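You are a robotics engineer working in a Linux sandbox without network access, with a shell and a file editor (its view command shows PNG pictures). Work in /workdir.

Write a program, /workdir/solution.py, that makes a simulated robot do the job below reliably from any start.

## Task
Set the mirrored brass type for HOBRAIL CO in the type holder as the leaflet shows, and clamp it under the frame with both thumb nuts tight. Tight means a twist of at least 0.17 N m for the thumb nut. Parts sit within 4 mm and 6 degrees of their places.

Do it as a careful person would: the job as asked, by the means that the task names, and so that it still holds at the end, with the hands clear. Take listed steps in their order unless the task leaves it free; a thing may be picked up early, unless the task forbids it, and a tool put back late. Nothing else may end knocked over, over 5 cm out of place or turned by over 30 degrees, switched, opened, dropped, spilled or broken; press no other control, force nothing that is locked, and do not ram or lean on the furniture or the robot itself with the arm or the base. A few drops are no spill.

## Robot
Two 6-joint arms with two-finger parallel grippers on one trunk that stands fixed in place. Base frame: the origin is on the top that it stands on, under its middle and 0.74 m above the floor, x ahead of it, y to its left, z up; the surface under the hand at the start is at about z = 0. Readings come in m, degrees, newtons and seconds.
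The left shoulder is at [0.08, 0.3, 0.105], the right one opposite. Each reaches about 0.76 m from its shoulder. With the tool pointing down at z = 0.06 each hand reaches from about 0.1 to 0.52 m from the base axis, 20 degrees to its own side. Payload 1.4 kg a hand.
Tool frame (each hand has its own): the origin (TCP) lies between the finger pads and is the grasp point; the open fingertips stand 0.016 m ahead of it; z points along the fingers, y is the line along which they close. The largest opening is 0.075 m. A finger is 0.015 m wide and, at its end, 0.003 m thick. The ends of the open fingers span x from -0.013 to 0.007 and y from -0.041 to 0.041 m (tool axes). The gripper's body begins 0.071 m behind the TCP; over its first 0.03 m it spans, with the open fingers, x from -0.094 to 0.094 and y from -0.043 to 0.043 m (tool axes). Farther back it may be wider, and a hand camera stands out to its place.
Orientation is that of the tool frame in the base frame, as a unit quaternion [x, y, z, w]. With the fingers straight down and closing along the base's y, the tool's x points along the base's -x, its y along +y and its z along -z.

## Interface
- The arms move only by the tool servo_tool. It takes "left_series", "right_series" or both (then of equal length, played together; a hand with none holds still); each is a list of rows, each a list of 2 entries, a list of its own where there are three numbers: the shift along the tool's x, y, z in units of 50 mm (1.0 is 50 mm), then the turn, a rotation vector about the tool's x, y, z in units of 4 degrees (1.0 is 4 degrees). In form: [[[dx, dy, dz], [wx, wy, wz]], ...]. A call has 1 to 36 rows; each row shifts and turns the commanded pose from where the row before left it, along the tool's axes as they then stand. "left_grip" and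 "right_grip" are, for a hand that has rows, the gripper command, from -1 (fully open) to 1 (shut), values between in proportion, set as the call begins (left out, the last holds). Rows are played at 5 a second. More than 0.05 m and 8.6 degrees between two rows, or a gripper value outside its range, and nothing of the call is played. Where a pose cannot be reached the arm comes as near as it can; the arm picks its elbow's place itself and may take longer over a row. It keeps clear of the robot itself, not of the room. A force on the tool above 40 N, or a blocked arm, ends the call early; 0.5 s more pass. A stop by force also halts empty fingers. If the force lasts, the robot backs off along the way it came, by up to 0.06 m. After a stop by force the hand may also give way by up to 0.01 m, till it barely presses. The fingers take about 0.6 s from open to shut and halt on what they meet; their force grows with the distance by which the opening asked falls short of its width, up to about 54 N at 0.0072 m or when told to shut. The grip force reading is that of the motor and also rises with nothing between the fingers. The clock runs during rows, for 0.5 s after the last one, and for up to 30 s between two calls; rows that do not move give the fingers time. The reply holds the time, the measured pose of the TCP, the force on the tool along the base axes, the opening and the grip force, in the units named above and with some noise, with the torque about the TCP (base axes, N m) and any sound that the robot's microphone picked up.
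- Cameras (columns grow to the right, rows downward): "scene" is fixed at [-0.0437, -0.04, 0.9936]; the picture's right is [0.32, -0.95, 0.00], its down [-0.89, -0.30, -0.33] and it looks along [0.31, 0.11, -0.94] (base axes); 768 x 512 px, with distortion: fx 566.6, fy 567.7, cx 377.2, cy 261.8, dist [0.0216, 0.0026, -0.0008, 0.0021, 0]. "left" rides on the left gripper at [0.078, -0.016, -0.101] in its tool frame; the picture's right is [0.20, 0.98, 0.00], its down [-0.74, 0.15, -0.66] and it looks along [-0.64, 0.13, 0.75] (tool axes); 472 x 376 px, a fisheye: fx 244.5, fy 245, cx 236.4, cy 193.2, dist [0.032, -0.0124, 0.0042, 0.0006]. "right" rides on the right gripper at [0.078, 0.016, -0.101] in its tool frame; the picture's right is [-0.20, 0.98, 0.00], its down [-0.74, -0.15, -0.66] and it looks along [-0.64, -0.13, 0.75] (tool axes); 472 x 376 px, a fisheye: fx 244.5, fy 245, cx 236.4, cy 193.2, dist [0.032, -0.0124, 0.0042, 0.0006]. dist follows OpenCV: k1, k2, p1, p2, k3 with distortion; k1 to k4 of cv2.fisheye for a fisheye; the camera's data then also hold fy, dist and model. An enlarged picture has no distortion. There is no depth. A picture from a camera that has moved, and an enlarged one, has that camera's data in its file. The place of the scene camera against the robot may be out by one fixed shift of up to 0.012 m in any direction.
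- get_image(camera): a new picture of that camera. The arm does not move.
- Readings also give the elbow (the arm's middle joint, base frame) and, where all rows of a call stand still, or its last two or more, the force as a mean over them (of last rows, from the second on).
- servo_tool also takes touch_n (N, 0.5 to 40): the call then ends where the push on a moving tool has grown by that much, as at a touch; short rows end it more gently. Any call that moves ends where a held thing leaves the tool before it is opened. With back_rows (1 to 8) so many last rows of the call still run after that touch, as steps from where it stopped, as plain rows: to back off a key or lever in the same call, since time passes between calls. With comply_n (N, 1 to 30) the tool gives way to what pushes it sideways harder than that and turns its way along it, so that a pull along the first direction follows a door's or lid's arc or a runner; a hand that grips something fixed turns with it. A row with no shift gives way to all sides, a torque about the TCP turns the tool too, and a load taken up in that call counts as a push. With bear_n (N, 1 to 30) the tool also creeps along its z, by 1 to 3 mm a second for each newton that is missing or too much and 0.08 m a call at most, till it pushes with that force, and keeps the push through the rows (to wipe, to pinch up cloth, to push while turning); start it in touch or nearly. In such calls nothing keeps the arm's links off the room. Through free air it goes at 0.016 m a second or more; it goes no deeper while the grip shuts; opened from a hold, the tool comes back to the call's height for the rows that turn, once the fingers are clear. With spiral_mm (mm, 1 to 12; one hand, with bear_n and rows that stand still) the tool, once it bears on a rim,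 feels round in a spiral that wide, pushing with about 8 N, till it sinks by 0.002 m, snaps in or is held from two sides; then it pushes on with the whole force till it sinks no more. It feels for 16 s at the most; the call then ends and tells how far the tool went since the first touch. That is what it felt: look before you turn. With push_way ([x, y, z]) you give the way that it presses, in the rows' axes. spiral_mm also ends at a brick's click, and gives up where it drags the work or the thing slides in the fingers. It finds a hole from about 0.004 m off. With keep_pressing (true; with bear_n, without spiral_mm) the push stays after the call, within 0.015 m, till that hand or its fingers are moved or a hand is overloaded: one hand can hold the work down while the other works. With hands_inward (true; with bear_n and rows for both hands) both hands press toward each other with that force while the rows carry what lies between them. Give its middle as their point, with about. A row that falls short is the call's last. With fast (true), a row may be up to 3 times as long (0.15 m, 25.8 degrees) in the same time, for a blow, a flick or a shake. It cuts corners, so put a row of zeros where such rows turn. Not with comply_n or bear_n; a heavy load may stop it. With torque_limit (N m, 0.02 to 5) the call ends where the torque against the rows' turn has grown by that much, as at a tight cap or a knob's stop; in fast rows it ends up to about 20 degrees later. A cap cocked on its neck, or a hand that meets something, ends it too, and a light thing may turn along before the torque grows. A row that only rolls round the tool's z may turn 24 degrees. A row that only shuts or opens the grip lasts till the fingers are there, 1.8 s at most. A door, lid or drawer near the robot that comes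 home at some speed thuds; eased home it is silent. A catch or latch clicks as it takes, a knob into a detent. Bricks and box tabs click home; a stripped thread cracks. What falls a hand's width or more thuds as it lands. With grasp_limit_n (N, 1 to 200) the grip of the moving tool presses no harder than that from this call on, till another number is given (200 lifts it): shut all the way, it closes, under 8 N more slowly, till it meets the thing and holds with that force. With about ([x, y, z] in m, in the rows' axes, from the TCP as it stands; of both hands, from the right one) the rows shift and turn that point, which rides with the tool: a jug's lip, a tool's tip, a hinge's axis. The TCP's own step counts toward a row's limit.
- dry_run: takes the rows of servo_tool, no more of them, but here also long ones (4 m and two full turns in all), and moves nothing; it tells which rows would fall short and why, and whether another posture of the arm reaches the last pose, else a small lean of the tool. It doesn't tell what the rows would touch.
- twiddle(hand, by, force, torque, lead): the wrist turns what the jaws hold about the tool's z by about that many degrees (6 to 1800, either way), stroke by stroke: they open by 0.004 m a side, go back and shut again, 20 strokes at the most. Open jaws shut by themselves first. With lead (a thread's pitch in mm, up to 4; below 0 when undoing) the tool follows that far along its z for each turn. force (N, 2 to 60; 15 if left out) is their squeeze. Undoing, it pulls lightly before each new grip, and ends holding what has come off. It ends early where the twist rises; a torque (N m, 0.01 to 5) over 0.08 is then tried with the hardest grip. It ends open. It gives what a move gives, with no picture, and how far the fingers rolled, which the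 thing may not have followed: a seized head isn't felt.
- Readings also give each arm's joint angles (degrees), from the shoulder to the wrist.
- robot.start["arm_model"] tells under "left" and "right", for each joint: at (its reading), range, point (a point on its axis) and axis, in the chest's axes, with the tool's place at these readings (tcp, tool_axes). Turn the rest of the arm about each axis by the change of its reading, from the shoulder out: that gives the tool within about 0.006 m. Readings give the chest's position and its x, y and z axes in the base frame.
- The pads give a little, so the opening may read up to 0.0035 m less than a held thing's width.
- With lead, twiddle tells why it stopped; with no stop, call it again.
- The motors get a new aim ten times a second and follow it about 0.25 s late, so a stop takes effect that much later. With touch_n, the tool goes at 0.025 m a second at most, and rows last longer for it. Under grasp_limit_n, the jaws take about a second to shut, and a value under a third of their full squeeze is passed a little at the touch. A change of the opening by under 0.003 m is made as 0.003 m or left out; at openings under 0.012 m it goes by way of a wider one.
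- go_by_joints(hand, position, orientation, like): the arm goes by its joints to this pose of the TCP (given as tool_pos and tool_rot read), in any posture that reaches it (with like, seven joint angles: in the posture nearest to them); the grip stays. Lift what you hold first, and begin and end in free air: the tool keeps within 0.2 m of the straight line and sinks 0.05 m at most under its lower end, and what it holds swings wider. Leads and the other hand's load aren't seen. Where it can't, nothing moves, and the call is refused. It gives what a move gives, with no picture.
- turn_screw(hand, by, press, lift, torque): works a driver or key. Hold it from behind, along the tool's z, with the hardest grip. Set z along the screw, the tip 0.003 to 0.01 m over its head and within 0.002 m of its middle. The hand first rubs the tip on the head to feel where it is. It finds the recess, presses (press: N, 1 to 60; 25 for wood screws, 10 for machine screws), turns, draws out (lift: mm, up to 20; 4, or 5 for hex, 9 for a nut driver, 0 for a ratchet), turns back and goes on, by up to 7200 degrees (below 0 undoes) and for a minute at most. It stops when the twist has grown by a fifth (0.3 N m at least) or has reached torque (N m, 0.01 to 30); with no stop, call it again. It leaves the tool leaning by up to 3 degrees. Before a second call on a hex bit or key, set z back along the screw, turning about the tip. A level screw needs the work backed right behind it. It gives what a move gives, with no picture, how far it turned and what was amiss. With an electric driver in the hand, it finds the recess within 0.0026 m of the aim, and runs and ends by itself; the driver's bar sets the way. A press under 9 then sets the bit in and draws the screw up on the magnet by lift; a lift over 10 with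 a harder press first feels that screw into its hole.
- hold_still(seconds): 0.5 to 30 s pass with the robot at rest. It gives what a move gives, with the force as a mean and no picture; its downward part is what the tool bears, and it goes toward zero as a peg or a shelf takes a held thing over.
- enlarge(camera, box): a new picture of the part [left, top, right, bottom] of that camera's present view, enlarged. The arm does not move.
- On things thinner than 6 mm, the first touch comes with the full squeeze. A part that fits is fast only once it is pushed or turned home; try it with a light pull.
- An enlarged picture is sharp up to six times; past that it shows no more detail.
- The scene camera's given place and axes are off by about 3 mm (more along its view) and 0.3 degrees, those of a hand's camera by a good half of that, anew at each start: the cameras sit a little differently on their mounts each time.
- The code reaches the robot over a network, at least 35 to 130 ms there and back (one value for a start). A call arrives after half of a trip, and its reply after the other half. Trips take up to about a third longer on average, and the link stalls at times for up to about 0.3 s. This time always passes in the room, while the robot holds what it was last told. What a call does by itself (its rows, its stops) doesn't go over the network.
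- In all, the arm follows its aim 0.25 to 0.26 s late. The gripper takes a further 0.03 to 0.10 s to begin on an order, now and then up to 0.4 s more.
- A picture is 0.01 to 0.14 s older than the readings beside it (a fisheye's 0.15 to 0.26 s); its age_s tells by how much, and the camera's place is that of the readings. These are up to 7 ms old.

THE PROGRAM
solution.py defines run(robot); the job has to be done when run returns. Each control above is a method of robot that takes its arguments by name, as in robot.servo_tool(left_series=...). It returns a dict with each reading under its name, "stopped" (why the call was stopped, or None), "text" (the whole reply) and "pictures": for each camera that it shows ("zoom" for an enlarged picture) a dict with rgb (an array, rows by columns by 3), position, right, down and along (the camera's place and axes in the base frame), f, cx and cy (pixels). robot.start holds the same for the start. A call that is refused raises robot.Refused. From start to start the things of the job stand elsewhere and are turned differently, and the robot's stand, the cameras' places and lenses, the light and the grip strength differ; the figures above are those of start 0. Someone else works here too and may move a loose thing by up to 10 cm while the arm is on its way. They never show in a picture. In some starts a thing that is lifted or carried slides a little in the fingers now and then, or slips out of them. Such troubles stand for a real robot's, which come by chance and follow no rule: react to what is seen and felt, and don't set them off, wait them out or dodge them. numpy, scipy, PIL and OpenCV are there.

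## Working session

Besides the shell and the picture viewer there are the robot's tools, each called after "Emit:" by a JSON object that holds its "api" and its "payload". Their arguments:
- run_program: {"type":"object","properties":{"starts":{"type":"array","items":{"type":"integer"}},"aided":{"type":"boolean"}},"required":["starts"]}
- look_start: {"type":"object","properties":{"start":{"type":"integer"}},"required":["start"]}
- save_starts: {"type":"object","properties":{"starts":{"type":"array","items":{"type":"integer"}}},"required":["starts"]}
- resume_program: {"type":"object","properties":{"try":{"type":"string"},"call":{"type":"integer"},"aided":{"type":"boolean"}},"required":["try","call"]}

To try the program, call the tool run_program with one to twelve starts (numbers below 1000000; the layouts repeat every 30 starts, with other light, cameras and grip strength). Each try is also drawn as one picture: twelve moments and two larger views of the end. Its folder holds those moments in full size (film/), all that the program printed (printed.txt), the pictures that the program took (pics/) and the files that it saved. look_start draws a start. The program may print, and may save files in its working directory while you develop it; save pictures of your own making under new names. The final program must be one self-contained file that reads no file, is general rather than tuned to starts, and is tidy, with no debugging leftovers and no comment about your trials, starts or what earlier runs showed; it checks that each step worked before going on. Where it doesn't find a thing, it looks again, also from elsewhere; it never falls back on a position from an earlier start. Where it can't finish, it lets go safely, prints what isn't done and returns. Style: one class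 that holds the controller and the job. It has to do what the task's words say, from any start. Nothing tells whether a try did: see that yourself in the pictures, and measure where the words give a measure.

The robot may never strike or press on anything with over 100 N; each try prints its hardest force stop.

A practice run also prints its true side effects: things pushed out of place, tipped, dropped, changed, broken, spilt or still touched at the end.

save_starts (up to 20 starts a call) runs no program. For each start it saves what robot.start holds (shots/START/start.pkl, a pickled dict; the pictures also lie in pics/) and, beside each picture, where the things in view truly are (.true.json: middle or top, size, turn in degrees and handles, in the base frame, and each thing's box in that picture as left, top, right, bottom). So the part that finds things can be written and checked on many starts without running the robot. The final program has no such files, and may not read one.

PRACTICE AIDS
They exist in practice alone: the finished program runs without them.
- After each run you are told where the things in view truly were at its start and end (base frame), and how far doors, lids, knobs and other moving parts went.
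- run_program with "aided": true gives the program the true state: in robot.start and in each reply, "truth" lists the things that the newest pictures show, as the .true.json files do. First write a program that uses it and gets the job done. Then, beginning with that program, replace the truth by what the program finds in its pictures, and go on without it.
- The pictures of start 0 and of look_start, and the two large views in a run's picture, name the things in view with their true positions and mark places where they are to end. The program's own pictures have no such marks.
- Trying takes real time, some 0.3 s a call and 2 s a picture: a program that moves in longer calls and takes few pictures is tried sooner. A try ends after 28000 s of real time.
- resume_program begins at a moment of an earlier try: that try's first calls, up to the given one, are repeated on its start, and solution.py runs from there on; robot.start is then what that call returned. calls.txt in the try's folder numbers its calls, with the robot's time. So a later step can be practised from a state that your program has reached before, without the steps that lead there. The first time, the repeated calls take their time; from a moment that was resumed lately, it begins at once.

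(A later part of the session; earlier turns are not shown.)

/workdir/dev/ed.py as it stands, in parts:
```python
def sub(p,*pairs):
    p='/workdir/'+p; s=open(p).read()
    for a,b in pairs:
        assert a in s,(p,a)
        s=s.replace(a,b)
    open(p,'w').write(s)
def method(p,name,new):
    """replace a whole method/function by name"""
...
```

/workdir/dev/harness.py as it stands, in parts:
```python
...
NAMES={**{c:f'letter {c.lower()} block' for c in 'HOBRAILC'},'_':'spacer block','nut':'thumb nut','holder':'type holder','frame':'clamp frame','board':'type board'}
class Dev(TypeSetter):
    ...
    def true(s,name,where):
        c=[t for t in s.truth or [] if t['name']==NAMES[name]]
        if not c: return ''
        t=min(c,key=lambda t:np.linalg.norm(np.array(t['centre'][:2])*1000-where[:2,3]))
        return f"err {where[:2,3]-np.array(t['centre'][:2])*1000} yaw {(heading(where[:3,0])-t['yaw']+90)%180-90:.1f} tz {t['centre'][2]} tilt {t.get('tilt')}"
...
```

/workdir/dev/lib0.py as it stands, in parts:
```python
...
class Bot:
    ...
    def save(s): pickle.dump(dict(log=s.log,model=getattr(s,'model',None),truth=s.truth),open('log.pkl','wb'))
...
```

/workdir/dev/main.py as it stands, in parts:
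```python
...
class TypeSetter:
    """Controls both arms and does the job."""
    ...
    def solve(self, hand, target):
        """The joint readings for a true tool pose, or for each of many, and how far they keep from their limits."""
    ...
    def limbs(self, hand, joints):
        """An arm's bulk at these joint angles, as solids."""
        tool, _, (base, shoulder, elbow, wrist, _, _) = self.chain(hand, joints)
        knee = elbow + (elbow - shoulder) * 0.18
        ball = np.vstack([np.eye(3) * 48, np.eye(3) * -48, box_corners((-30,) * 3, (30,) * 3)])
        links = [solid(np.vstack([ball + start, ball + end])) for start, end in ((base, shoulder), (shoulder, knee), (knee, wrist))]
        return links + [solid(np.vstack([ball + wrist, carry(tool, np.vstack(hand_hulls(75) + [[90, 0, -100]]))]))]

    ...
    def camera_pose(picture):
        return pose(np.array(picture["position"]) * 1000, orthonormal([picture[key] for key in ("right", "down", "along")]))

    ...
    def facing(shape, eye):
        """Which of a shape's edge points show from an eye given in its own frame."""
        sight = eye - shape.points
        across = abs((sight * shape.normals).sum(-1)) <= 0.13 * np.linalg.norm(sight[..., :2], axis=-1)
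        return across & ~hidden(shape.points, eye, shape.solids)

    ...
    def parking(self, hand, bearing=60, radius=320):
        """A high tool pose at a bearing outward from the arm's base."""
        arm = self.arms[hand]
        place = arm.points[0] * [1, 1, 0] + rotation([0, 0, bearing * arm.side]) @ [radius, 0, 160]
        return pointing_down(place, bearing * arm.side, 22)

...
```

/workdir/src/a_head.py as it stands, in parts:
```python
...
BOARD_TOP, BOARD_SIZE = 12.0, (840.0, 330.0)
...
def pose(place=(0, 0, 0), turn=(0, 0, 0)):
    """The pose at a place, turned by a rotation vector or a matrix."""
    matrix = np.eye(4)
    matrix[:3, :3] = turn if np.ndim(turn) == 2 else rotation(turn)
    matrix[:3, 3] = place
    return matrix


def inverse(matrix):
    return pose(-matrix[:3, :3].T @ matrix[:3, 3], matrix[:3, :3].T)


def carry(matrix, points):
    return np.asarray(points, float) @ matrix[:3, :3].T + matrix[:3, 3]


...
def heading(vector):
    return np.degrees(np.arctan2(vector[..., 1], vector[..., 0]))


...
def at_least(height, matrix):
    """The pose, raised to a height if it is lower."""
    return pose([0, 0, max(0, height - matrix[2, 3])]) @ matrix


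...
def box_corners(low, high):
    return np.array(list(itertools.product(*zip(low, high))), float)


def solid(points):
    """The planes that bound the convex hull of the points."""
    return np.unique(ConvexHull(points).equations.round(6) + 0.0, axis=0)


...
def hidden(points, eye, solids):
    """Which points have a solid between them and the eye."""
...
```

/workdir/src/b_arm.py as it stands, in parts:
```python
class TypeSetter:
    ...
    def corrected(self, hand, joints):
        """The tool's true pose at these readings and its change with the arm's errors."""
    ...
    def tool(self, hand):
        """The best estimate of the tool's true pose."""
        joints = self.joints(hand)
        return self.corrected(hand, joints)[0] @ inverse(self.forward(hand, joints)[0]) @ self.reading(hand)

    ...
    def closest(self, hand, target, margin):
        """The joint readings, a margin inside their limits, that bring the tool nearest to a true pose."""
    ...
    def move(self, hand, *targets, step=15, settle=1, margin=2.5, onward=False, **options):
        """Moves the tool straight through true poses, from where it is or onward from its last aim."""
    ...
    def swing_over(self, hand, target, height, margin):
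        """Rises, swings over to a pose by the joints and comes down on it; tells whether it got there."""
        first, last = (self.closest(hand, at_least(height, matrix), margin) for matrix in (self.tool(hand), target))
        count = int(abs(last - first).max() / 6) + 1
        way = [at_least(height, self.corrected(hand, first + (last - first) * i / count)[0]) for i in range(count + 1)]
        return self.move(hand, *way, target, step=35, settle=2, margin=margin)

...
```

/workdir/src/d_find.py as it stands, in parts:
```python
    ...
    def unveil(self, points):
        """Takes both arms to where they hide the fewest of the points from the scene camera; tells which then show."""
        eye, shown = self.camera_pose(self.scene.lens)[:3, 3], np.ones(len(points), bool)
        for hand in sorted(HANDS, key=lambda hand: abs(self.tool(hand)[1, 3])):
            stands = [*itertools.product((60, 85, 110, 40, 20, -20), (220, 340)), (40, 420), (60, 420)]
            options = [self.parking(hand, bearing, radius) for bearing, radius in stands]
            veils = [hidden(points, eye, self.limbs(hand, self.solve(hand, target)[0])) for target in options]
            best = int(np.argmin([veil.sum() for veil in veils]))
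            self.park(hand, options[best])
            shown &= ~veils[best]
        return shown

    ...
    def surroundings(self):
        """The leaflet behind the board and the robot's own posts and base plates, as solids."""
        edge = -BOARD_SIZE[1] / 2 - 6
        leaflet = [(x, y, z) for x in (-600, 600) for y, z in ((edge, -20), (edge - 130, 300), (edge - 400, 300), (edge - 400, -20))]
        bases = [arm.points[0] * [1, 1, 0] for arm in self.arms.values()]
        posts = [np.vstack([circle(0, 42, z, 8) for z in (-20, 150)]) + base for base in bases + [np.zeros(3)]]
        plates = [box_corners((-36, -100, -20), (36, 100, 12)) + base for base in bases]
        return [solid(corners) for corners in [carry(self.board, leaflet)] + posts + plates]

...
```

```bash
cd /workdir && cat src/b_arm.py
```

```text
class TypeSetter:
    """Controls both arms and does the job."""

    def __init__(self, robot):
        self.robot = robot
        self.state = robot.start
        self.random = np.random.default_rng(0)
        self.arms = {hand: self.make_arm(hand) for hand in HANDS}
        self.scene = Record(lens=robot.start["pictures"]["scene"], errors=np.zeros(1), spread=np.eye(1) * 8.0 ** 2)
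        self.shapes = {letter: block_shape(letter) for letter in WIDTHS}
        self.shapes.update(nut=nut_shape(), holder=holder_shape(), frame=frame_shape())
        self.holder, self.frame = self.make_part("holder"), self.make_part("frame")
        self.blocks = [self.make_part(letter) for letter in LINE]
        self.nuts = [self.make_part("nut") for _ in range(2)]
        self.parts = [self.holder, self.frame] + self.blocks + self.nuts
        self.board, self.frame_home, self.walls, self.rests, self.phantoms = None, None, [], [], []

    def make_part(self, name):
        """A part's record: pose is where it lies, trace where it was lost, seat its pose in the holder once it is set."""
        return Record(shape=self.shapes[name], pose=None, trace=None, raised=0.0, askew=False, seat=None, hand=None, turned=0.0)

    # ---- Kinematics ----

    def make_arm(self, hand):
        start = self.robot.start
        model, lens = start["arm_model"][hand], start["pictures"][hand]
        chest = pose(np.array(start["chest position"]) * 1000, orthonormal(start["chest axes"]))
        axes, points = np.array(model["axis"], float)[JOINTS] @ chest[:3, :3].T, carry(chest, np.array(model["point"])[JOINTS] * 1000)
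        axes /= np.linalg.norm(axes, axis=1, keepdims=True)
        twists = np.zeros((6, 4, 4))
        twists[:, :3, :3], twists[:, :3, 3] = np.cross(np.eye(3), axes[:, None]), np.cross(points, axes)
        return Record(zero=np.array(model["at"], float)[JOINTS], limits=np.array(model["range"], float)[JOINTS],
                      points=points, axes=axes, twists=twists, side=1 if hand == "left" else -1,
                      tool=chest @ pose(np.array(model["tcp"]) * 1000, orthonormal(model["tool_axes"])),
                      lens=lens, mount=inverse(self.reading(hand)) @ self.camera_pose(lens), mount_error=np.zeros(3),
                      errors=np.zeros(12), spread=np.diag(ARM_ERRORS ** 2),
                      load=None, grasp=None, aim=None, haven=self.reading(hand), holder_seen=None, misses=[])

    def reading(self, hand):
        return pose(np.array(self.state[hand + "_tool_pos"]) * 1000,
                    Rotation.from_quat(self.state[hand + "_tool_rot"]).as_matrix())

    def joints(self, hand):
        return np.array(self.state[hand + "_joint angles"], float)[JOINTS]

    def opening(self, hand):
        return self.state[hand + "_grip_width"] * 1000

    def chain(self, hand, joints):
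        """The tool's pose at a set of joint angles, or at each of many, and each joint's axis and a point on it."""
        arm = self.arms[hand]
        angles = np.radians(joints - arm.zero)[..., None, None]
        links = np.eye(4) + np.sin(angles) * arm.twists + (1 - np.cos(angles)) * (arm.twists @ arm.twists)
        for i in range(1, 6):
            links[..., i, :, :] = links[..., i - 1, :, :] @ links[..., i, :, :]
        axes, points = ((links[..., :3, :3] @ vectors[..., None])[..., 0] for vectors in (arm.axes, arm.points))
        return links[..., 5, :, :] @ arm.tool, axes, points + links[..., :3, 3]

    def forward(self, hand, joints):
        """The tool's pose at these joint angles and its change per degree of each."""
        matrix, axes, points = self.chain(hand, joints)
        shifts = np.radians(np.cross(axes, matrix[..., None, :3, 3] - points))
        return matrix, np.concatenate([shifts, axes], -1).swapaxes(-1, -2)

    def corrected(self, hand, joints):
        """The tool's true pose at these readings and its change with the arm's errors."""
        errors = self.arms[hand].errors
        load, actual = -self.forward(hand, joints)[1][..., 2, 1:4] / 5, joints + errors[:6]
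        actual[..., 1:4] += load * errors[6:9]
        matrix, jacobian = self.forward(hand, actual)
        matrix[..., :3, 3] += errors[9:]
        sag = jacobian[..., 1:4] * load[..., None, :]
        return matrix, np.concatenate([jacobian, sag, np.broadcast_to(np.eye(6, 3), sag.shape)], -1)

    def tool(self, hand):
        """The best estimate of the tool's true pose."""
        joints = self.joints(hand)
        return self.corrected(hand, joints)[0] @ inverse(self.forward(hand, joints)[0]) @ self.reading(hand)

    def first_guess(self, hand, target):
        arm = self.arms[hand]
        bearing = heading(target[..., :2, 3] - arm.points[0, :2])
        joints = np.array([0, 20, 85, 70, 90, 0]) + np.multiply.outer(bearing, [arm.axes[0, 2], 0, 0, 0, 0, 0])
        joints[..., 5] = wrapped(heading(-target[..., :3, 0]) - bearing) * self.chain(hand, joints)[1][..., 5, 2]
        return joints

    def solve(self, hand, target):
        """The joint readings for a true tool pose, or for each of many, and how far they keep from their limits."""
        joints, (low, high) = self.first_guess(hand, target), self.arms[hand].limits.T
        for _ in range(14):
            matrix, jacobian = self.corrected(hand, joints)
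            error, jacobian = difference(target, matrix), jacobian[..., :6]
            reached = abs(error).max(-1) < 0.03
            if reached.all():
                break
            back = jacobian.swapaxes(-1, -2)
            step = np.linalg.solve(back @ jacobian + 1e-3 * np.eye(6), back @ error[..., None])[..., 0]
            joints = joints + step / np.maximum(1, abs(step).max(-1, keepdims=True) / 30)
        slack = np.minimum(np.minimum(joints - low, high - joints).min(-1), self.base_room(hand, joints) + 5)
        return joints, np.where(reached, slack, -99)

    def closest(self, hand, target, margin):
        """The joint readings, a margin inside their limits, that bring the tool nearest to a true pose."""
        joints, slack = self.solve(hand, target)
        if slack > margin:
            return joints
        low, high = (self.arms[hand].limits + [margin, -margin]).T
        low[2] += 15
        joints = self.first_guess(hand, target).clip(low, high)
        for _ in range(12):
            matrix, jacobian = self.corrected(hand, joints)
            bounds = np.maximum(low - joints, -20) - 1e-6, np.minimum(high - joints, 20) + 1e-6
            joints = joints + lsq_linear(jacobian[:, :6], difference(target, matrix), bounds, method="bvls").x
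        return joints

    def base_room(self, hand, joints):
        """How far the hand, at these joint readings, stays from what the robot allows near the arms' bases."""
        arm = self.arms[hand]
        marks = np.array([[88, -16 * arm.side, -84, 1], [-19, 33, -63, 1], [-19, -33, -63, 1], [0, 0, 0, 1], [0, 0, -190, 1]])
        balls = marks @ self.chain(hand, joints)[0].swapaxes(-1, -2)
        own = np.hypot(np.linalg.norm(balls[..., :2] - arm.points[0, :2], axis=-1), np.maximum(0, balls[..., 2] - 110))
        other = np.linalg.norm(balls[..., :2] - arm.points[0, :2] * [1, -1], axis=-1)
        return np.minimum(own - [82, 113, 113, 0, 0], other - [110, 140, 140, 150, 150]).min(-1)

    def limbs(self, hand, joints):
        """An arm's bulk at these joint angles, as solids."""
        tool, _, (base, shoulder, elbow, wrist, _, _) = self.chain(hand, joints)
        knee = elbow + (elbow - shoulder) * 0.18
        ball = np.vstack([np.eye(3) * 48, np.eye(3) * -48, box_corners((-30,) * 3, (30,) * 3)])
        links = [solid(np.vstack([ball + start, ball + end])) for start, end in ((base, shoulder), (shoulder, knee), (knee, wrist))]
        return links + [solid(np.vstack([ball + wrist, carry(tool, np.vstack(hand_hulls(75) + [[90, 0, -100]]))]))]

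    # ---- Motion ----

    def call(self, name, **arguments):
        try:
            reply = getattr(self.robot, name)(**arguments)
        except self.robot.Refused as refusal:
            return {"stopped": str(refusal), "pictures": {}}
        if "t" in reply:
            self.state = reply
        return reply

    def rows(self, start, end, step):
        """Rows that lead from one pose to another in a straight line."""
        change = inverse(start) @ end
        shift, turn = change[:3, 3], turn_of(change)
        count = int(max(1, np.ceil(np.linalg.norm(shift) / step), np.ceil(np.linalg.norm(turn) / min(8, step))))
        return [[(rotation(turn * i / count).T @ shift / count / 50).tolist(), (turn / count / 4).tolist()]
                for i in range(count)]

    def play(self, hand, rows, **options):
        """Plays rows and tells whether they ran to their end."""
        for first in range(0, len(rows), 36):
            reply = self.call("servo_tool", **{hand + "_series": rows[first:first + 36]}, **options)
            if reply["stopped"] or "out of reach" in reply["text"]:
                return False
        return True

    def move(self, hand, *targets, step=15, settle=1, margin=2.5, onward=False, **options):
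        """Moves the tool straight through true poses, from where it is or onward from its last aim."""
        arm = self.arms[hand]
        here, way, rows = arm.aim if onward else self.reading(hand), [self.joints(hand)], []
        for target in targets:
            joints = self.closest(hand, target, margin)
            # A long roll is taken in stages, since the short way round may lead into the wrist's stop.
            way += list(np.linspace(way[-1], joints, int(abs(joints - way[-1])[5] / 120) + 2)[1:])
        for joints in way[1:]:
            arm.aim = self.forward(hand, joints)[0]
            rows += self.rows(here, arm.aim, step)
            here = arm.aim
        return self.play(hand, rows + [STILL] * settle, **options)

    def shift(self, hand, offset, **options):
        """Moves the tool by an offset along the base axes."""
        return self.move(hand, pose(offset) @ self.tool(hand), **options)

    def grip(self, hand, opening, **options):
        command = float(np.clip(1 - 2 * opening / 75, -1, 1))
        self.play(hand, [STILL] * 3, **{hand + "_grip": command}, **options)

    def swing_over(self, hand, target, height, margin):
        """Rises, swings over to a pose by the joints and comes down on it; tells whether it got there."""
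        first, last = (self.closest(hand, at_least(height, matrix), margin) for matrix in (self.tool(hand), target))
        count = int(abs(last - first).max() / 6) + 1
        way = [at_least(height, self.corrected(hand, first + (last - first) * i / count)[0]) for i in range(count + 1)]
        return self.move(hand, *way, target, step=35, settle=2, margin=margin)

    def travel(self, hand, target, height=100):
        """Goes to a pose over the top, if it is barred then back and round by the front; tells whether it got there."""
        arm = self.arms[hand]
        for margin, stops in ((4, []), (8, []), (12, [arm.haven, self.parking(hand, 0)])):
            if all(self.swing_over(hand, stop, height, margin) for stop in stops + [target]):
                arm.haven = at_least(height, target)
                return True
            if self.state["stopped"]:
                break
        return False
```

```bash
cd /workdir && cat dev/t_veil2.py; echo ------; cat dev/harness.py; echo -----; cat dev/full.py | tail -30; cat dev/build.sh; grep -n "self.park\|self.parking\|make_way" src/*.py
```

```text
import sys,glob,json; sys.path.insert(0,'/workdir/dev')
from harness import *
for n in (7,34,65,92,104,106,108):
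    st=pickle.load(open(f'shots/{n}/start.pkl','rb')); s=TypeSetter(Record(start=st))
    T=json.load(open(f'shots/{n}/pics/000_scene.true.json')); T=T if isinstance(T,list) else T.get('things',T)
    eye=s.camera_pose(s.scene.lens)[:3,3]; h='left' if eye[1]>0 else 'right'
    for name in ('holder','frame'):
        t=[t for t in T if NAMES[name]==t['name']]
        P=pose([*np.array(t[0]['centre'][:2])*1000,12+8*(name=='frame')],[0,0,t[0]['yaw']]); sh=s.shapes[name]
        pts=carry(P,sh.points[s.facing(sh,carry(inverse(P),eye))]); R=[]
        for b in (-50,-20,0,20,40,60,85,110):
            for r in (170,220,340,420):
                j,sl=s.solve(h,s.parking(h,b,r))
                if sl>4: R.append((round(1-hidden(pts,eye,s.limbs(h,j)).mean(),2),b,r))
        R.sort(reverse=True)
        if [r for r in R if r[1]==60 and r[2]==340][0][0]<.9: print(n,name,[tuple(map(float,r)) for r in R[:5]])
------
import sys,time,pickle,os; sys.path.insert(0,'/workdir/dev')
from main import *
import main
from PIL import Image
np.set_printoptions(precision=2,suppress=True,linewidth=170)
def overlay(s,found,name,rgb=None):
    v=found.view; im=(np.exp(v.image)-25).clip(0,255); im=(255*(im/255)**.7).astype(np.uint8)
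    u,ok=s.project(v,carry(found.pose,found.shape.points[found.shown]))
    for x,y in u[ok]: im[int(round(y)),int(round(x))]=(255,0,0); im[int(round(y)),int(round(x))+1]=(255,0,0)
    cv2.putText(im,f'{found.shape.name} {found.score:.2f} sh{found.share:.2f} st{found.strain:.1f}',(4,14),0,.45,(0,255,0),1)
    if name: Image.fromarray(im).save(name+'.jpg',quality=88)
    return im
NAMES={**{c:f'letter {c.lower()} block' for c in 'HOBRAILC'},'_':'spacer block','nut':'thumb nut','holder':'type holder','frame':'clamp frame','board':'type board'}
class Dev(TypeSetter):
    def __init__(s,robot):
        s.truth=s.truth0=robot.start.get('truth'); s.n=0; s.calls=0; s.lf=open('dbg.txt','w'); s.t0=time.time()
        super().__init__(robot)
    def log(s,*a): print(f'[{s.calls} t={s.state["t"]:.0f}]',*a,file=s.lf,flush=True)
    def call(s,name,**k):
        r=super().call(name,**k); s.calls+=1
        if r.get('stopped'): s.log('STOP',name,r['stopped'][:200])
        if 'out of reach' in r.get('text',''): s.log('REACH',[l for l in r['text'].split('\n') if 'out of reach' in l][0][-110:])
        if r.get('truth'): s.truth=r['truth']
        if name=='twiddle': s.log('NUT twiddle',k['torque'],[l for l in r['text'].split('\n') if 'rolled' in l or 'strokes' in l],tn(s))
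        s.last=r
        return r
    def true(s,name,where):
        c=[t for t in s.truth or [] if t['name']==NAMES[name]]
        if not c: return ''
        t=min(c,key=lambda t:np.linalg.norm(np.array(t['centre'][:2])*1000-where[:2,3]))
        return f"err {where[:2,3]-np.array(t['centre'][:2])*1000} yaw {(heading(where[:3,0])-t['yaw']+90)%180-90:.1f} tz {t['centre'][2]} tilt {t.get('tilt')}"
    def show(s,tag,f):
        s.n+=1
        if f is None: s.log(s.n,tag,None); return
        overlay(s,f,f'v{s.n:03d}')
        v=f.view; pickle.dump(dict(png=cv2.imencode('.jpg',(np.exp(v.image)-24.5).clip(0,255).astype(np.uint8),[1,97])[1],view={k:x for k,x in vars(v).items() if k not in('image','device')},fit={k:x for k,x in vars(f).items() if k!='view'},truth=s.truth,tag=tag,state={k:x for k,x in s.state.items() if k not in('truth','text','pictures','arm_model')}),open(f'v{s.n:03d}.pkl','wb'))
        s.log(s.n,tag,f.view.camera,f.shape.name,f'sc {f.score:.2f} sh {f.share:.2f} st {f.strain:.1f}',difference(f.pose,f.guess).round(1),s.true(f.shape.name,f.pose) if f.shape.name in NAMES else '')
    def locate(s,view,part,*a,**k):
        f=super().locate(view,part,*a,**k); s.show('locate',f); return f
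    def check_load(s,hand,view=None):
        keep,g0=s.keep,s.arms[hand].grasp; s.keep=view is None; ok=super().check_load(hand,view); s.keep=keep
        if view is not None:
            if g0 is not s.arms[hand].grasp: s.log('SLID',difference(inverse(s.arms[hand].grasp),inverse(g0)).round(1))
            return ok
        g=inverse(s.arms[hand].grasp); s.log('   load',ok,'w',round(s.opening(hand),1),'F',s.state[hand+'_finger_force'],'in tool',g[:3,3],turn_of(g@inverse(pose(turn=np.round(g[:3,:3])))) if abs(g[2,2])>.9 else '')
        return ok
    keep=False
    def twist(s,*a,**k):
        r=super().twist(*a,**k); s.log('  twist',round(r),k,tn(s)); return r
    def start_nut(s,*a):
        r=super().start_nut(*a); s.log('NUT start',r,tn(s)); return r
    def true_rel(s,name,where):
        H=[t for t in s.truth or [] if 'holder' in t['name']]; c=[t for t in s.truth or [] if t['name']==NAMES[name]]
        if not H or not c: return ''
        t=min(c,key=lambda t:np.linalg.norm(np.array(t['centre'][:2])*1000-where[:2,3]))
        Hp=pose([*np.array(H[0]['centre'][:2])*1000,12],[0,0,H[0]['yaw']%180]); p=carry(inverse(Hp),np.array(t['centre'])*1000)
        return f"TRUE {p-[0,0,t['size'][2]*0+{'_':11.6,'nut':7.5,'frame':4}.get(name,12.5)]} tilt {t.get('tilt')}"
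    def note(s,h,H,tag):
        if H is None: s.log('  ',tag,'no holder'); return
        B=s.held_in(h,H); t=turn_of(B@pose(turn=[0,0,180*(B[0,0]<0)]))
        s.log('  ',tag,'at',B[:3,3].round(1),t.round(1),'F',s.state[h+'_force'],s.true_rel(s.arms[h].load.shape.name,H@B))
    def see_holder(s,h,*a,**k):
        s.keep=True; r=super().see_holder(h,*a,**k); s.keep=False
        if s.arms[h].load is not None: s.note(h,r and r.pose,'')
        return r
    def fit(s,*a,**k):
        f=super().fit(*a,**k); s.nfit=getattr(s,'nfit',0)+1
        if s.keep: s.show('fit',f)
        return f
    def best_fit(s,*a,**k):
        keep,s.keep,s.nfit=s.keep,False,0; f=super().best_fit(*a,**k); s.keep=keep
        if keep: s.show(f'fit x{s.nfit}',f)
        return f
    def plan(s,part,seat):
        t=time.time(); r=super().plan(part,seat)
        s.log('PLAN',part.shape.name,part.pose[:3,3].round(),r and (r.hand,r.grasp.axis,r.grasp.pose[:3,2].round(2),r.stop if r.stop is None else (r.stop[:3,3].round(),r.stop[2,:3].round(1))),f'{time.time()-t:.1f}s'); return r
    def search(s,*parts):
        t=time.time(); s.log('SEARCH',[p.shape.name for p in parts]); r=super().search(*parts)
        s.log('SEARCHED',r,f'{time.time()-t:.0f}s',[(p.shape.name,None if p.pose is None else (*p.pose[:2,3].round().astype(int).tolist(),round(p.pose[2,2]))) for p in s.loose()]); return r
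    def spot(s,view,*a):
        s.nv=getattr(s,'nv',0)+1
        if view is not None and s.nv<400 and view.camera!='scene': s.snapshot(f'spot{s.nv:03d}.pkl',sv=Record(**{**vars(view),'image':view.image.astype(np.float16)}),sa=a)
        r=super().spot(view,*a)
        if r: s.log('  spot',s.nv,view.camera,[(f.shape.name,f.pose[:2,3].round().astype(int).tolist(),round(f.pose[2,2]),round(float(f.rating),2)) for f in r],a[-1])
        return r
    def give_up(s,h,part,*a):
        s.log('GIVEUP',h,part.shape.name,'w',round(s.opening(h),1)); return super().give_up(h,part,*a)
    def draw_out(s,p):
        r=super().draw_out(p); s.log('RAKE drawn out',r); return r
    def set_block(s,h,b,a):
        r=super().set_block(h,b,a); s.log('SET',b.shape.name,h,r); return r
    def measure_line(s,h):
        ok=super().measure_line(h); r=[b for b in s.blocks if b.seat is not None]; x=-87.2; o=[]
        for b in s.blocks:
            w=b.shape.width
            if any(b is q for q in r):
                t=s.true_rel(b.shape.name,s.holder.pose@b.seat)
                o.append(f'{b.shape.name} {b.seat[0,3]-x-w/2:.1f},{b.seat[1,3]:.1f}'+(f'({float(t[6:].split()[0].rstrip("]"))-x-w/2:.1f})' if t and t[6]!=' ' else f'({float(t[6:].split()[0])-x-w/2:.1f})' if t else ''))
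            x+=w
        s.log('LINE',ok,' '.join(o)); return ok
    def calibrate_mount(s,h):
        s.keep=True; r=super().calibrate_mount(h); s.keep=False; s.log('mount',h,r,s.arms[h].mount_error); return r
    def add_block(s,b):
        s.snapshot(f'snap{s.calls}.pkl'); return super().add_block(b)
    def add_frame(s):
        s.snapshot(f'snap{s.calls}.pkl'); r=super().add_frame(); s.log('FRAME',r); return r
    def add_nut(s,*a):
        s.snapshot(f'snap{s.calls}.pkl'); r=super().add_nut(*a); s.log('NUT',r,tn(s)); return r
    def draw_holder(s):
        s.snapshot(f'snap{s.calls}.pkl'); a=s.holder.pose; super().draw_holder(); s.log('DRAW',difference(s.holder.pose,a))
    def recover(s):
        s.log('RECOVER'); return super().recover()
    def regain(s,h):
        r=super().regain(h); s.log('REGAIN',bool(r)); return r
    def inspect(s,c,a):
        s.log('  inspect',c.round(),a); return super().inspect(c,a)
    def find_long(s,p):
        r=super().find_long(p); s.log('LONG',p.shape.name,r,r and p.pose[:3,3].round()); return r
    def snapshot(s,name,**k):
        d={a:b for a,b in s.__dict__.items() if a not in('robot','lf','last')}; d['state']={a:b for a,b in s.state.items() if a!='pictures'}; d.update(k); pickle.dump(d,open(name,'wb'))
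def restore(name,robot=None):
    s=Dev.__new__(Dev); s.__dict__.update(pickle.load(open(name,'rb'))); s.lf=open('dbg.txt','w') if robot else sys.stdout
    if robot: s.robot=robot; s.state=robot.start if 't' in robot.start else s.state
    return s
def from_truth(s):
    off=s.holder.pose[:2,3]-np.array([t for t in s.truth if 'holder' in t['name']][0]['centre'][:2])*1000
    pool=list(s.truth0)
    for p in s.blocks+s.nuts:
        c=[t for t in pool if t['name']==NAMES[p.shape.name]]
        if c: pool.remove(c[0]); p.pose=pose([*(np.array(c[0]['centre'][:2])*1000+off),12],[0,0,c[0]['yaw']])
def refresh(s):
    """Gives an old snapshot the present shapes."""
    s.shapes={l:block_shape(l) for l in WIDTHS}; s.shapes.update(nut=nut_shape(),holder=holder_shape(),frame=frame_shape())
    for p in s.parts:
        p.shape=s.shapes[p.shape.name]
        for k,v in vars(s.make_part('nut')).items():
            if not hasattr(p,k): setattr(p,k,v)
    for a in s.arms.values():
        a.holder_seen=getattr(a,'holder_seen',None); a.misses=getattr(a,'misses',[])
        a.twists=np.zeros((6,4,4)); a.twists[:,:3,:3],a.twists[:,:3,3]=np.cross(np.eye(3),a.axes[:,None]),np.cross(a.points,a.axes)
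    s.walls=s.surroundings(); s.phantoms=getattr(s,'phantoms',[])
    for h,a in s.arms.items(): a.haven=getattr(a,'haven',s.parking(h,0))
    return s
def tn(s,name='nut'):
    H=[t for t in s.truth if 'holder' in t['name']]
    if not H: return 'no holder'
    Hp=pose([*np.array(H[0]['centre'][:2])*1000,12],[0,0,H[0]['yaw']%180])
    return [(carry(inverse(Hp),np.array(t['centre'])*1000-[0,0,7.5]).round(1).tolist(),t['yaw'],t['tilt']) for t in s.truth if t['name']==NAMES[name] and t['centre'][2]>.03]
def brief(s,h):
    t=s.last.get('text','').split('\n')
    return [l[:400] for l in t if not any(l.startswith(k) for k in('left_','right_','chest','t:'))],s.state[h+'_force'],s.state[h+'_wrist_torque'],s.joints(h),s.opening(h)
def _rake(s,p):
    s.log('RAKE',p.shape.name,p.pose[:3,3].round()); r=TypeSetter.rake(s,p); s.log('RAKE done',r); return r
Dev.rake=_rake
-----
import sys; sys.path.insert(0,'/workdir/dev')
from harness import *
def run(robot):
    s=Dev(robot); t=time.time()
    undone=s.work(); s.withdraw(); s.log('END',undone,f'{time.time()-t:.0f}s'); print(undone)
#!/bin/bash
cd /workdir; cat src/[a-z]_*.py > dev/main.py
src/b_arm.py:192:        for margin, stops in ((4, []), (8, []), (12, [arm.haven, self.parking(hand, 0)])):
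src/d_find.py:28:            self.make_way(hand)
src/d_find.py:59:        target = self.parking(hand) if target is None else target
src/d_find.py:63:    def make_way(self, hand):
src/d_find.py:68:            self.park(other)
src/d_find.py:75:            options = [self.parking(hand, bearing, radius) for bearing, radius in stands]
src/d_find.py:78:            self.park(hand, options[best])
src/d_find.py:344:                self.make_way(hand)
src/e_plan.py:130:        self.make_way(hand)
src/e_plan.py:312:        self.make_way(hand)
src/f_job.py:31:            self.make_way(hand)
src/g_nuts.py:61:        self.make_way(hand)
src/h_run.py:88:            self.make_way(hand)
src/h_run.py:135:            self.park(hand)
```

```bash
cd /workdir && cat src/h_run.py; grep -n "was blocked" runs/061_start4[56]/dbg.txt | cut -c1-260
```

```text
    # ---- The job ----

    def prepare(self):
        """Finds the board, the holder and the frame, calibrates both arms on them and finds the small parts."""
        if not self.find_board():
            return False
        self.walls = self.surroundings()
        if not self.find_long(self.holder) or not self.find_long(self.frame):
            return False
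        self.frame_home = self.frame.pose
        self.rests = [carry(self.frame.pose, box_corners((x - 12, -37, -self.frame.raised), (x + 12, 37, 0.1))) for x in (-80, 80)]
        self.calibrate()
        self.search(*self.loose())
        self.draw_holder()
        return True

    def draw_holder(self):
        """Moves the holder a little way out if it stands too close to an arm's base to work in."""
        holder, obstacles = self.holder, self.obstacles(self.holder) + [solid(rest) for rest in self.rests]
        rim = np.vstack([np.linspace(*edge, 25) for edge in outline(rectangle(*HOLDER_SIZE[:2], 5))])

        def cramp(where):
            return max(0, 165 - self.reaches(carry(where, [[x, 0, 0] for x in np.linspace(-STUD_X, STUD_X, 9)])).min())

        if cramp(holder.pose) < 15:
            return
        steps = [np.array([x, y, 0, 0, 0, yaw]) for x in range(0, 36, 5) for y in range(-30, 31, 10) for yaw in range(-18, 19, 3)]
        steps = [step for step in steps if np.hypot(*step[:2]) <= 35 and clearance(carry(nudged(holder.pose, step), rim), obstacles).min() > 14]
        steps.sort(key=lambda step: cramp(nudged(holder.pose, step)) + 0.1 * np.linalg.norm(step))
        here = self.holds(holder, holder.pose)
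        for goal in [nudged(holder.pose, step) for step in steps[:10]]:
            there = self.holds(holder, goal)
            shared = [key for key in here if key in there]
            if shared and cramp(goal) < cramp(holder.pose) - 10:
                hand, number = min(shared, key=lambda key: here[key] + there[key])
                if self.pick(hand, holder, holder.shape.grasps[number], lift=18):
                    for height in (8, 5, -3):
                        self.move(hand, pose([0, 0, height]) @ goal @ self.arms[hand].grasp, step=4)
                    holder.pose = goal
                self.release(hand, holder.shape.width + 5)
                if self.look_at(hand, holder, 5, 3) is None:
                    self.find_long(holder)
                return

    def choose(self, part, place):
        """Of like loose parts, lets this one be the one that lies nearest to a place."""
        twins = [other for other in self.loose() if other.shape is part.shape]
        ranked = sorted(twins, key=lambda other: np.inf if other.pose is None else np.linalg.norm(other.pose[:3, 3] - place))
        for other, whereabouts in zip(twins, [(other.pose, other.trace, other.askew) for other in ranked]):
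            other.pose, other.trace, other.askew = whereabouts

    def add_block(self, block):
        self.choose(block, carry(self.holder.pose, [self.line_end()[0] - 100, 0, 0]))
        for attempt in range(6):
            hand = self.fetch(block, self.in_slot(self.line_end()[0] + block.shape.width / 2 + 2, 0, SLOT_FLOOR + 4))
            if hand is None:
                return False
            if not (self.set_block(hand, block, attempt) or self.opening(hand) > 6 and self.set_block(hand, block, attempt + 1)):
                self.give_up(hand, block)
            elif self.check_line(hand, block):
                return True
        return False

    def add_frame(self):
        for _ in range(3):
            hand = self.fetch(self.frame, pose([0, 0, HOLDER_SIZE[2] + 4]))
            if hand is None:
                return False
            if self.set_frame(hand):
                return True
            self.give_up(hand, self.frame)
        return False

    def add_nut(self, nut, x):
        for _ in range(3):
            if nut.hand is None:
                self.choose(nut, carry(self.holder.pose, [3 * x, 0, 0]))
                hand = self.fetch(nut, pose([x, 0, STUD_TOP]))
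                if hand is None:
                    return False
                if not self.start_nut(hand, nut, x):
                    self.give_up(hand, nut)
                    if nut.pose is not None or not self.on_stud(hand, nut, x):
                        continue
                nut.hand = hand
            hand = nut.hand
            self.make_way(hand)
            tight = self.tighten(hand, nut, x)
            self.release(hand, nut.shape.width + 6)
            return tight
        return False

    def recover(self):
        """Frees the hands, and looks afresh at all that is not yet set."""
        self.withdraw()
        if self.frame_home is not None:
            for part in (self.holder, self.frame):
                if part.seat is None:
                    self.find_long(part)
            self.calibrate()
            for part in self.loose():
                if part.pose is not None:
                    self.lose(part)

    def persist(self, name, step, *arguments):
        """Does a step, up to three times; tells whether it worked."""
        for again in range(3):
            try:
                if again:
                    self.recover()
                if step(*arguments):
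                    return True
            except Exception as error:
                print(f"Trouble with the {name}: {error!r}")
        return False

    def work(self):
        """Does the steps in their order; returns the names of those that are not done."""
        steps = [("search for the parts", self.prepare)]
        steps += [("spacer" if block.shape.name == "_" else "letter " + block.shape.name, self.add_block, block) for block in self.blocks]
        steps += [("frame", self.add_frame)]
        nuts = [(side + " nut", self.add_nut, nut, x) for side, nut, x in zip(("right", "left"), self.nuts, (-STUD_X, STUD_X))]
        for number, step in enumerate(steps):
            if not self.persist(*step):
                return [name for name, *_ in steps[number:] + nuts]
        return [step[0] for step in nuts if not self.persist(*step)]

    def withdraw(self):
        """Puts down whatever is held and takes both hands clear."""
        for hand, arm in self.arms.items():
            if arm.load is not None:
                self.give_up(hand, arm.load)
        for hand in sorted(HANDS, key=lambda hand: abs(self.tool(hand)[1, 3])):
            self.park(hand)


def run(robot):
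    setter = TypeSetter(robot)
    undone = setter.work()
    setter.withdraw()
    print("Not done: " + ", ".join(undone) if undone else "The type is set and clamped.")
runs/061_start45/dbg.txt:1:[1 t=3] STOP servo_tool stopped in row 12 (right hand): the arm was blocked (forearm on something outside); the commanded pose is now the measured one
runs/061_start45/dbg.txt:48:[79 t=162] STOP servo_tool stopped in row 21 (right hand): the arm was blocked (forearm on something outside); the commanded pose is now the measured one
runs/061_start45/dbg.txt:50:[81 t=166] STOP servo_tool stopped in row 7 (right hand): the arm was blocked (forearm on something outside); the commanded pose is now the measured one
runs/061_start45/dbg.txt:52:[84 t=169] STOP servo_tool stopped in row 6 (right hand): the arm was blocked (forearm on something outside); the commanded pose is now the measured one
runs/061_start45/dbg.txt:54:[86 t=172] STOP servo_tool stopped in row 7 (right hand): the arm was blocked (forearm on something outside); the commanded pose is now the measured one
runs/061_start46/dbg.txt:1:[1 t=5] STOP servo_tool stopped in row 18 (right hand): the arm was blocked (forearm on something outside); the commanded pose is now the measured one
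runs/061_start46/dbg.txt:39:[68 t=161] STOP servo_tool stopped in row 2 (right hand): the arm was blocked (forearm on something outside); the commanded pose is now the measured one
```

```bash
cd /workdir && sed -n 44,58p runs/061_start45/dbg.txt | cut -c1-220; echo; sed -n 36,42p runs/061_start46/dbg.txt | cut -c1-220; sed -n 1,4p runs/061_start45/calls.txt | cut -c1-400; sed -n 76,88p runs/061_start45/calls.txt | cut -c1-300; ls runs/061_start45 | head -20
```

```text
[77 t=135]   spot 16 scene [('_', [427, 562], 1, 0.93)] upright
[77 t=135]   spot 17 scene [('C', [229, 523], 1, 1.17)] upright
[77 t=135]   spot 18 scene [('C', [229, 523], 1, 1.18)] upright
[77 t=135]   inspect [ 314. -120.   29.] False
[79 t=162] STOP servo_tool stopped in row 21 (right hand): the arm was blocked (forearm on something outside); the commanded pose is now the measured one
[79 t=162]   inspect [ 409. -118.   29.] False
[81 t=166] STOP servo_tool stopped in row 7 (right hand): the arm was blocked (forearm on something outside); the commanded pose is now the measured one
[82 t=166]   inspect [279. -80.  32.] False
[84 t=169] STOP servo_tool stopped in row 6 (right hand): the arm was blocked (forearm on something outside); the commanded pose is now the measured one
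[84 t=169]   inspect [394. -16.  25.] False
[86 t=172] STOP servo_tool stopped in row 7 (right hand): the arm was blocked (forearm on something outside); the commanded pose is now the measured one
[86 t=172]   inspect [331.  13.  25.] False
[91 t=190]   spot 27 left [('L', [408, 43], 1, 1.34), ('I', [334, 12], 1, 1.41), ('nut', [398, -12], 1, 1.21)] upright
[91 t=190]   inspect [456. 180.  24.] False
[94 t=196]   spot 29 left [('nut', [456, 186], 1, 1.1)] upright

[65 t=150] 31 locate right frame sc 0.86 sh 0.85 st 0.8 [ 1.1  1.7  0.4 -0.   0.  -0.1] err [-2.77  3.86] yaw 0.1 tz 0.024 tilt 0
[66 t=150] 32 locate right holder sc 0.79 sh 0.65 st 1.6 [-0.4  0.5  1.2 -0.3 -0.5 -0.2] err [-4.44  2.77] yaw 0.0 tz 0.03 tilt 0
[66 t=150] SEARCH ['H', 'O', 'B', 'R', 'A', 'I', 'L', '_', 'C', 'O', 'nut', 'nut']
[68 t=161] STOP servo_tool stopped in row 2 (right hand): the arm was blocked (forearm on something outside); the commanded pose is now the measured one
[87 t=163]   spot 4 scene [('B', [379, -169], 1, 1.29), ('L', [325, -65], 1, 1.35), ('I', [443, -65], 1, 1.39)] upright
[87 t=163]   spot 5 scene [('H', [143, -211], 1, 1.35), ('L', [324, -65], 1, 1.35)] upright
[87 t=163]   spot 6 scene [('H', [143, -211], 1, 1.35)] upright
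1 3.2 s servo_tool
2 8.6 s servo_tool
3 8.9 s enlarge
4 13.3 s servo_tool
76 137.6 s enlarge
77 137.8 s enlarge
78 157.6 s servo_tool
79 162.3 s servo_tool
80 163.8 s servo_tool
81 165.7 s servo_tool
82 165.8 s enlarge
83 167.2 s servo_tool
84 169.0 s servo_tool
85 170.3 s servo_tool
86 172.3 s servo_tool
87 176.0 s servo_tool
88 177.5 s servo_tool
calls.txt
dbg.txt
film
film.png
pics
printed.txt
snap139.pkl
snap174.pkl
snap213.pkl
snap264.pkl
snap307.pkl
snap354.pkl
snap400.pkl
snap439.pkl
snap474.pkl
snap509.pkl
snap551.pkl
snap581.pkl
snap702.pkl
solution.py
```

```bash
cd /workdir && ls shots | sort -n | tr '\n' ' '; python3 - <<'E'
from PIL import Image
ims=[Image.open(f'shots/{n}/pics/000_scene.png').resize((512,341)) for n in (45,46) if __import__('os').path.exists(f'shots/{n}')]
print(len(ims))
if ims:
    W=Image.new('RGB',(512*len(ims),341))
    for i,im in enumerate(ims): W.paste(im,(512*i,0))
    W.save('/tmp/a.jpg',quality=85)
E
```

```text
0 1 2 3 4 5 6 7 8 9 10 11 12 13 14 15 16 17 18 19 30 31 32 33 34 35 36 37 38 39 40 41 42 43 44 45 46 47 48 49 60 61 62 63 64 65 66 67 68 69 70 71 72 73 74 75 76 77 78 79 90 91 92 93 94 95 96 97 98 99 100 101 102 103 104 105 106 107 108 109 2
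```

View /tmp/a.jpg

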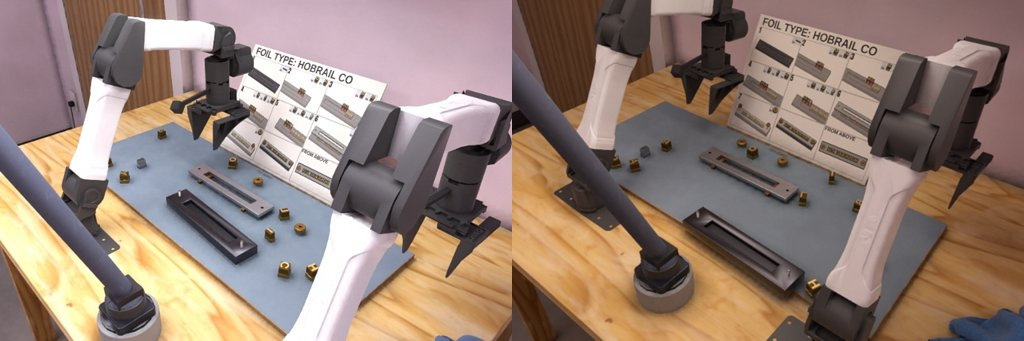

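```bash
cd /workdir && grep -n "BOARD_SIZE\b.*=\|^BOARD\|^JOINTS" src/a_head.py | head; grep -n "self.walls" src/*.py | cut -c1-170; cat > dev/t_veil2.py <<'E'
import sys,glob,json; sys.path.insert(0,'/workdir/dev')
from harness import *
for n in sorted(int(os.path.basename(p)) for p in glob.glob('shots/*')):
    st=pickle.load(open(f'shots/{n}/start.pkl','rb')); s=TypeSetter(Record(start=st))
    T=json.load(open(f'shots/{n}/pics/000_scene.true.json')); T=T if isinstance(T,list) else T.get('things',T)
    eye=s.camera_pose(s.scene.lens)[:3,3]; h='left' if eye[1]>0 else 'right'
    for name in ('holder','frame'):
        t=[t for t in T if NAMES[name]==t['name']]
        if not t: continue
        P=pose([*np.array(t[0]['centre'][:2])*1000,12+8*(name=='frame')],[0,0,t[0]['yaw']]); sh=s.shapes[name]
        pts=carry(P,sh.points[s.facing(sh,carry(inverse(P),eye))]); R=[]
        for b in (-50,-20,0,20,40,60,85,110):
            for r in (170,220,320,420):
                j,sl=s.solve(h,s.parking(h,b,r))
                if sl>4: R.append((round(1-hidden(pts,eye,s.limbs(h,j)).mean(),2),b,r))
        R.sort(reverse=True)
        if [r for r in R if r[1]==60 and r[2]==320][0][0]<.9: print(n,h,name,[tuple(map(float,r)) for r in R[:2]],'| near',[tuple(map(float,r)) for r in R if r[2]<400][:3])
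E
python3 dev/t_veil2.py
```

```text
22:JOINTS = [0, 1, 3, 4, 5, 6]
48:BOARD_TOP, BOARD_SIZE = 12.0, (840.0, 330.0)
src/b_arm.py:16:        self.board, self.frame_home, self.walls, self.rests, self.phantoms = None, None, [], [], []
src/d_find.py:175:        return clearance(carry(target, hand_points(opening)), self.walls).min() > margin
src/d_find.py:233:        if clearance(middle[None], self.walls)[0] < 6:
src/e_plan.py:12:            room = min(clearance(points, self.walls).min() - 5, (np.minimum(clearance(low, obstacles), ground + 1) - doubt).min())
src/e_plan.py:276:        corners, obstacles = carry(part.pose, part.shape.corners), self.obstacles(part) + self.walls
src/h_run.py:8:        self.walls = self.surroundings()
6 right frame [(1.0, 110.0, 420.0), (1.0, 85.0, 420.0)] | near [(1.0, 85.0, 170.0), (0.98, 60.0, 170.0), (0.97, 40.0, 170.0)]
7 right holder [(1.0, 110.0, 420.0), (1.0, 85.0, 420.0)] | near [(0.42, 20.0, 170.0), (0.42, 0.0, 170.0), (0.4, 85.0, 320.0)]
7 right frame [(1.0, 110.0, 420.0), (1.0, 110.0, 320.0)] | near [(1.0, 110.0, 320.0), (1.0, 85.0, 220.0), (1.0, 85.0, 170.0)]
13 right frame [(1.0, 110.0, 420.0), (1.0, 85.0, 420.0)] | near [(0.87, 60.0, 320.0), (0.86, 40.0, 320.0), (0.85, 20.0, 320.0)]
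33 left holder [(1.0, 110.0, 420.0), (1.0, 85.0, 420.0)] | near [(0.74, 85.0, 320.0), (0.73, 110.0, 320.0), (0.72, 60.0, 320.0)]
33 left frame [(1.0, 110.0, 420.0), (1.0, 110.0, 320.0)] | near [(1.0, 110.0, 320.0), (1.0, 85.0, 220.0), (1.0, 85.0, 170.0)]
34 left holder [(0.77, 60.0, 420.0), (0.76, 85.0, 420.0)] | near [(0.56, 0.0, 320.0), (0.55, 20.0, 320.0), (0.54, -20.0, 320.0)]
34 left frame [(0.68, 40.0, 220.0), (0.65, 60.0, 220.0)] | near [(0.68, 40.0, 220.0), (0.65, 60.0, 220.0), (0.6, 20.0, 220.0)]
35 right holder [(1.0, 110.0, 420.0), (1.0, 110.0, 320.0)] | near [(1.0, 110.0, 320.0), (1.0, 85.0, 320.0), (1.0, 85.0, 220.0)]
37 right holder [(1.0, 110.0, 420.0), (1.0, 85.0, 420.0)] | near [(0.43, 20.0, 170.0), (0.42, 0.0, 170.0), (0.41, 85.0, 320.0)]
37 right frame [(1.0, 110.0, 420.0), (1.0, 110.0, 320.0)] | near [(1.0, 110.0, 320.0), (1.0, 85.0, 220.0), (1.0, 85.0, 170.0)]
49 right holder [(1.0, 110.0, 420.0), (1.0, 85.0, 420.0)] | near [(0.84, 60.0, 320.0), (0.84, 40.0, 320.0), (0.84, 20.0, 320.0)]
49 right frame [(1.0, 110.0, 420.0), (1.0, 85.0, 420.0)] | near [(0.84, 60.0, 320.0), (0.84, 40.0, 320.0), (0.82, 20.0, 320.0)]
65 right holder [(1.0, 110.0, 420.0), (1.0, 85.0, 420.0)] | near [(0.42, 20.0, 320.0), (0.41, 0.0, 320.0), (0.41, 0.0, 220.0)]
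65 right frame [(1.0, 110.0, 420.0), (1.0, 85.0, 420.0)] | near [(0.96, 85.0, 170.0), (0.94, 110.0, 320.0), (0.91, 85.0, 220.0)]
68 right holder [(1.0, 110.0, 420.0), (1.0, 85.0, 420.0)] | near [(0.86, 40.0, 320.0), (0.85, 60.0, 320.0), (0.85, 20.0, 320.0)]
68 right frame [(1.0, 110.0, 420.0), (1.0, 85.0, 420.0)] | near [(0.89, 110.0, 320.0), (0.88, 85.0, 170.0), (0.87, 60.0, 170.0)]
90 right frame [(1.0, 110.0, 420.0), (1.0, 85.0, 420.0)] | near [(1.0, 85.0, 220.0), (1.0, 85.0, 170.0), (1.0, 60.0, 170.0)]
92 right holder [(0.89, 60.0, 420.0), (0.88, 85.0, 420.0)] | near [(0.85, 60.0, 320.0), (0.85, 40.0, 320.0), (0.84, 85.0, 320.0)]
92 right frame [(0.71, 60.0, 420.0), (0.69, 40.0, 420.0)] | near [(0.57, 40.0, 320.0), (0.56, 60.0, 320.0), (0.55, 20.0, 320.0)]
93 left frame [(1.0, 110.0, 420.0), (1.0, 85.0, 420.0)] | near [(0.71, 85.0, 320.0), (0.7, 60.0, 320.0), (0.69, 110.0, 320.0)]
95 right holder [(1.0, 110.0, 420.0), (1.0, 85.0, 420.0)] | near [(0.87, 110.0, 320.0), (0.81, 85.0, 320.0), (0.79, 60.0, 170.0)]
96 left holder [(1.0, 110.0, 420.0), (1.0, 85.0, 420.0)] | near [(0.86, 110.0, 320.0), (0.85, 85.0, 170.0), (0.81, 85.0, 220.0)]
100 right holder [(1.0, 110.0, 420.0), (1.0, 85.0, 420.0)] | near [(0.82, 85.0, 320.0), (0.81, 110.0, 320.0), (0.81, 60.0, 320.0)]
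104 right holder [(1.0, 110.0, 420.0), (1.0, 85.0, 420.0)] | near [(0.86, 40.0, 320.0), (0.86, 20.0, 320.0), (0.82, 60.0, 320.0)]
104 right frame [(1.0, 110.0, 420.0), (1.0, 85.0, 420.0)] | near [(0.56, 85.0, 170.0), (0.51, 60.0, 170.0), (0.5, 40.0, 170.0)]
106 left frame [(0.89, 40.0, 220.0), (0.89, 0.0, 220.0)] | near [(0.89, 40.0, 220.0), (0.89, 0.0, 220.0), (0.87, 20.0, 220.0)]
108 right holder [(1.0, 110.0, 420.0), (1.0, 85.0, 420.0)] | near [(0.71, 40.0, 320.0), (0.71, 20.0, 320.0), (0.68, 60.0, 320.0)]
108 right frame [(1.0, 110.0, 420.0), (1.0, 85.0, 420.0)] | near [(0.99, 85.0, 170.0), (0.86, 85.0, 220.0), (0.81, 110.0, 320.0)]
```

```bash
cd /workdir && cp -r src dev/src_bak6 && python3 - <<'E'
import sys; sys.path.insert(0,'dev')
from ed import *
method('src/b_arm.py','swing_over','''    def swing_over(self, hand, target, height, margin):
        """Rises, swings over to a pose by the joints and comes down on it; tells whether it got there."""
        arm, stops = self.arms[hand], [at_least(height, matrix) for matrix in (self.tool(hand), target)]
        spokes = [(stop[:3, 3] - arm.points[0]) * [1, 1, 0] for stop in stops]
        if max(heading(spoke) * arm.side for spoke in spokes) > 25:
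            # Out at its side the arm swings drawn in, to keep off whatever stands beside the bench.
            stops[1:1] = [pose(spoke * (300 / np.linalg.norm(spoke) - 1)) @ stop
                          for stop, spoke in zip(stops, spokes) if np.linalg.norm(spoke) > 310]
        path = [self.closest(hand, stops[0], margin)]
        for stop in stops[1:]:
            joints = self.closest(hand, stop, margin)
            path += list(np.linspace(path[-1], joints, int(abs(joints - path[-1]).max() / 6) + 2)[1:])
        way = [at_least(height, self.corrected(hand, joints)[0]) for joints in path]
        return self.move(hand, *way, target, step=35, settle=2, margin=margin)
''')
sub('src/d_find.py',("(220, 340)), (40, 420), (60, 420)]","(220, 320)), (60, 420), (85, 420)]"),
('''        """The leaflet behind the board and the robot's own posts and base plates, as solids."""''','''        """The leaflet behind the board, the room well beyond its ends and the robot's own posts and base plates, as solids."""'''),
('''        bases = [arm.points[0] * [1, 1, 0] for arm in self.arms.values()]
''','''        beyond = box_corners((BOARD_SIZE[0] / 2 + 215, -600, -20), (1200, 600, 600))
        bases = [arm.points[0] * [1, 1, 0] for arm in self.arms.values()]
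'''),
('''        return [solid(corners) for corners in [carry(self.board, leaflet)] + posts + plates]''','''        room = [carry(self.board, corners) for corners in (leaflet, beyond, beyond * [-1, 1, 1])]
        return [solid(corners) for corners in room + posts + plates]'''))
E
dev/build.sh; grep -n "^def heading" -A4 src/a_head.py; cat > dev/t_pole.py <<'E'
import sys,glob,json; sys.path.insert(0,'/workdir/dev')
from harness import *
R=[]
for n in sorted(int(os.path.basename(p)) for p in glob.glob('shots/*')):
    T=json.load(open(f'shots/{n}/pics/000_scene.true.json')); T=T if isinstance(T,list) else T.get('things',T)
    b=[t for t in T if t['name']=='type board'][0]; B=pose([*np.array(b['centre'][:2])*1000,0],[0,0,b['yaw']%180-90])
    p=carry(B,[155,-643,0])-[60,-300,0]; R.append((round(np.linalg.norm(p)),round(-heading(p)),n))
R.sort(); print(R[:30])
E
python3 dev/t_pole.py; cp dev/full.py solution.py
```

```text
114:def heading(vector):
115-    return np.degrees(np.arctan2(vector[..., 1], vector[..., 0]))
116-
117-
118-def wrapped(angle):
[(465, 33, 16), (465, 33, 46), (465, 33, 76), (465, 33, 106), (466, 19, 15), (466, 19, 45), (466, 19, 75), (466, 19, 105), (490, 30, 10), (490, 30, 40), (490, 30, 70), (490, 30, 100), (493, 31, 14), (493, 31, 44), (493, 31, 74), (493, 31, 104), (494, 38, 8), (494, 38, 38), (494, 38, 68), (494, 38, 98), (495, 32, 19), (495, 32, 49), (495, 32, 79), (495, 32, 109), (501, 30, 9), (501, 30, 39), (501, 30, 69), (501, 30, 99), (508, 30, 0), (508, 30, 1)]
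```

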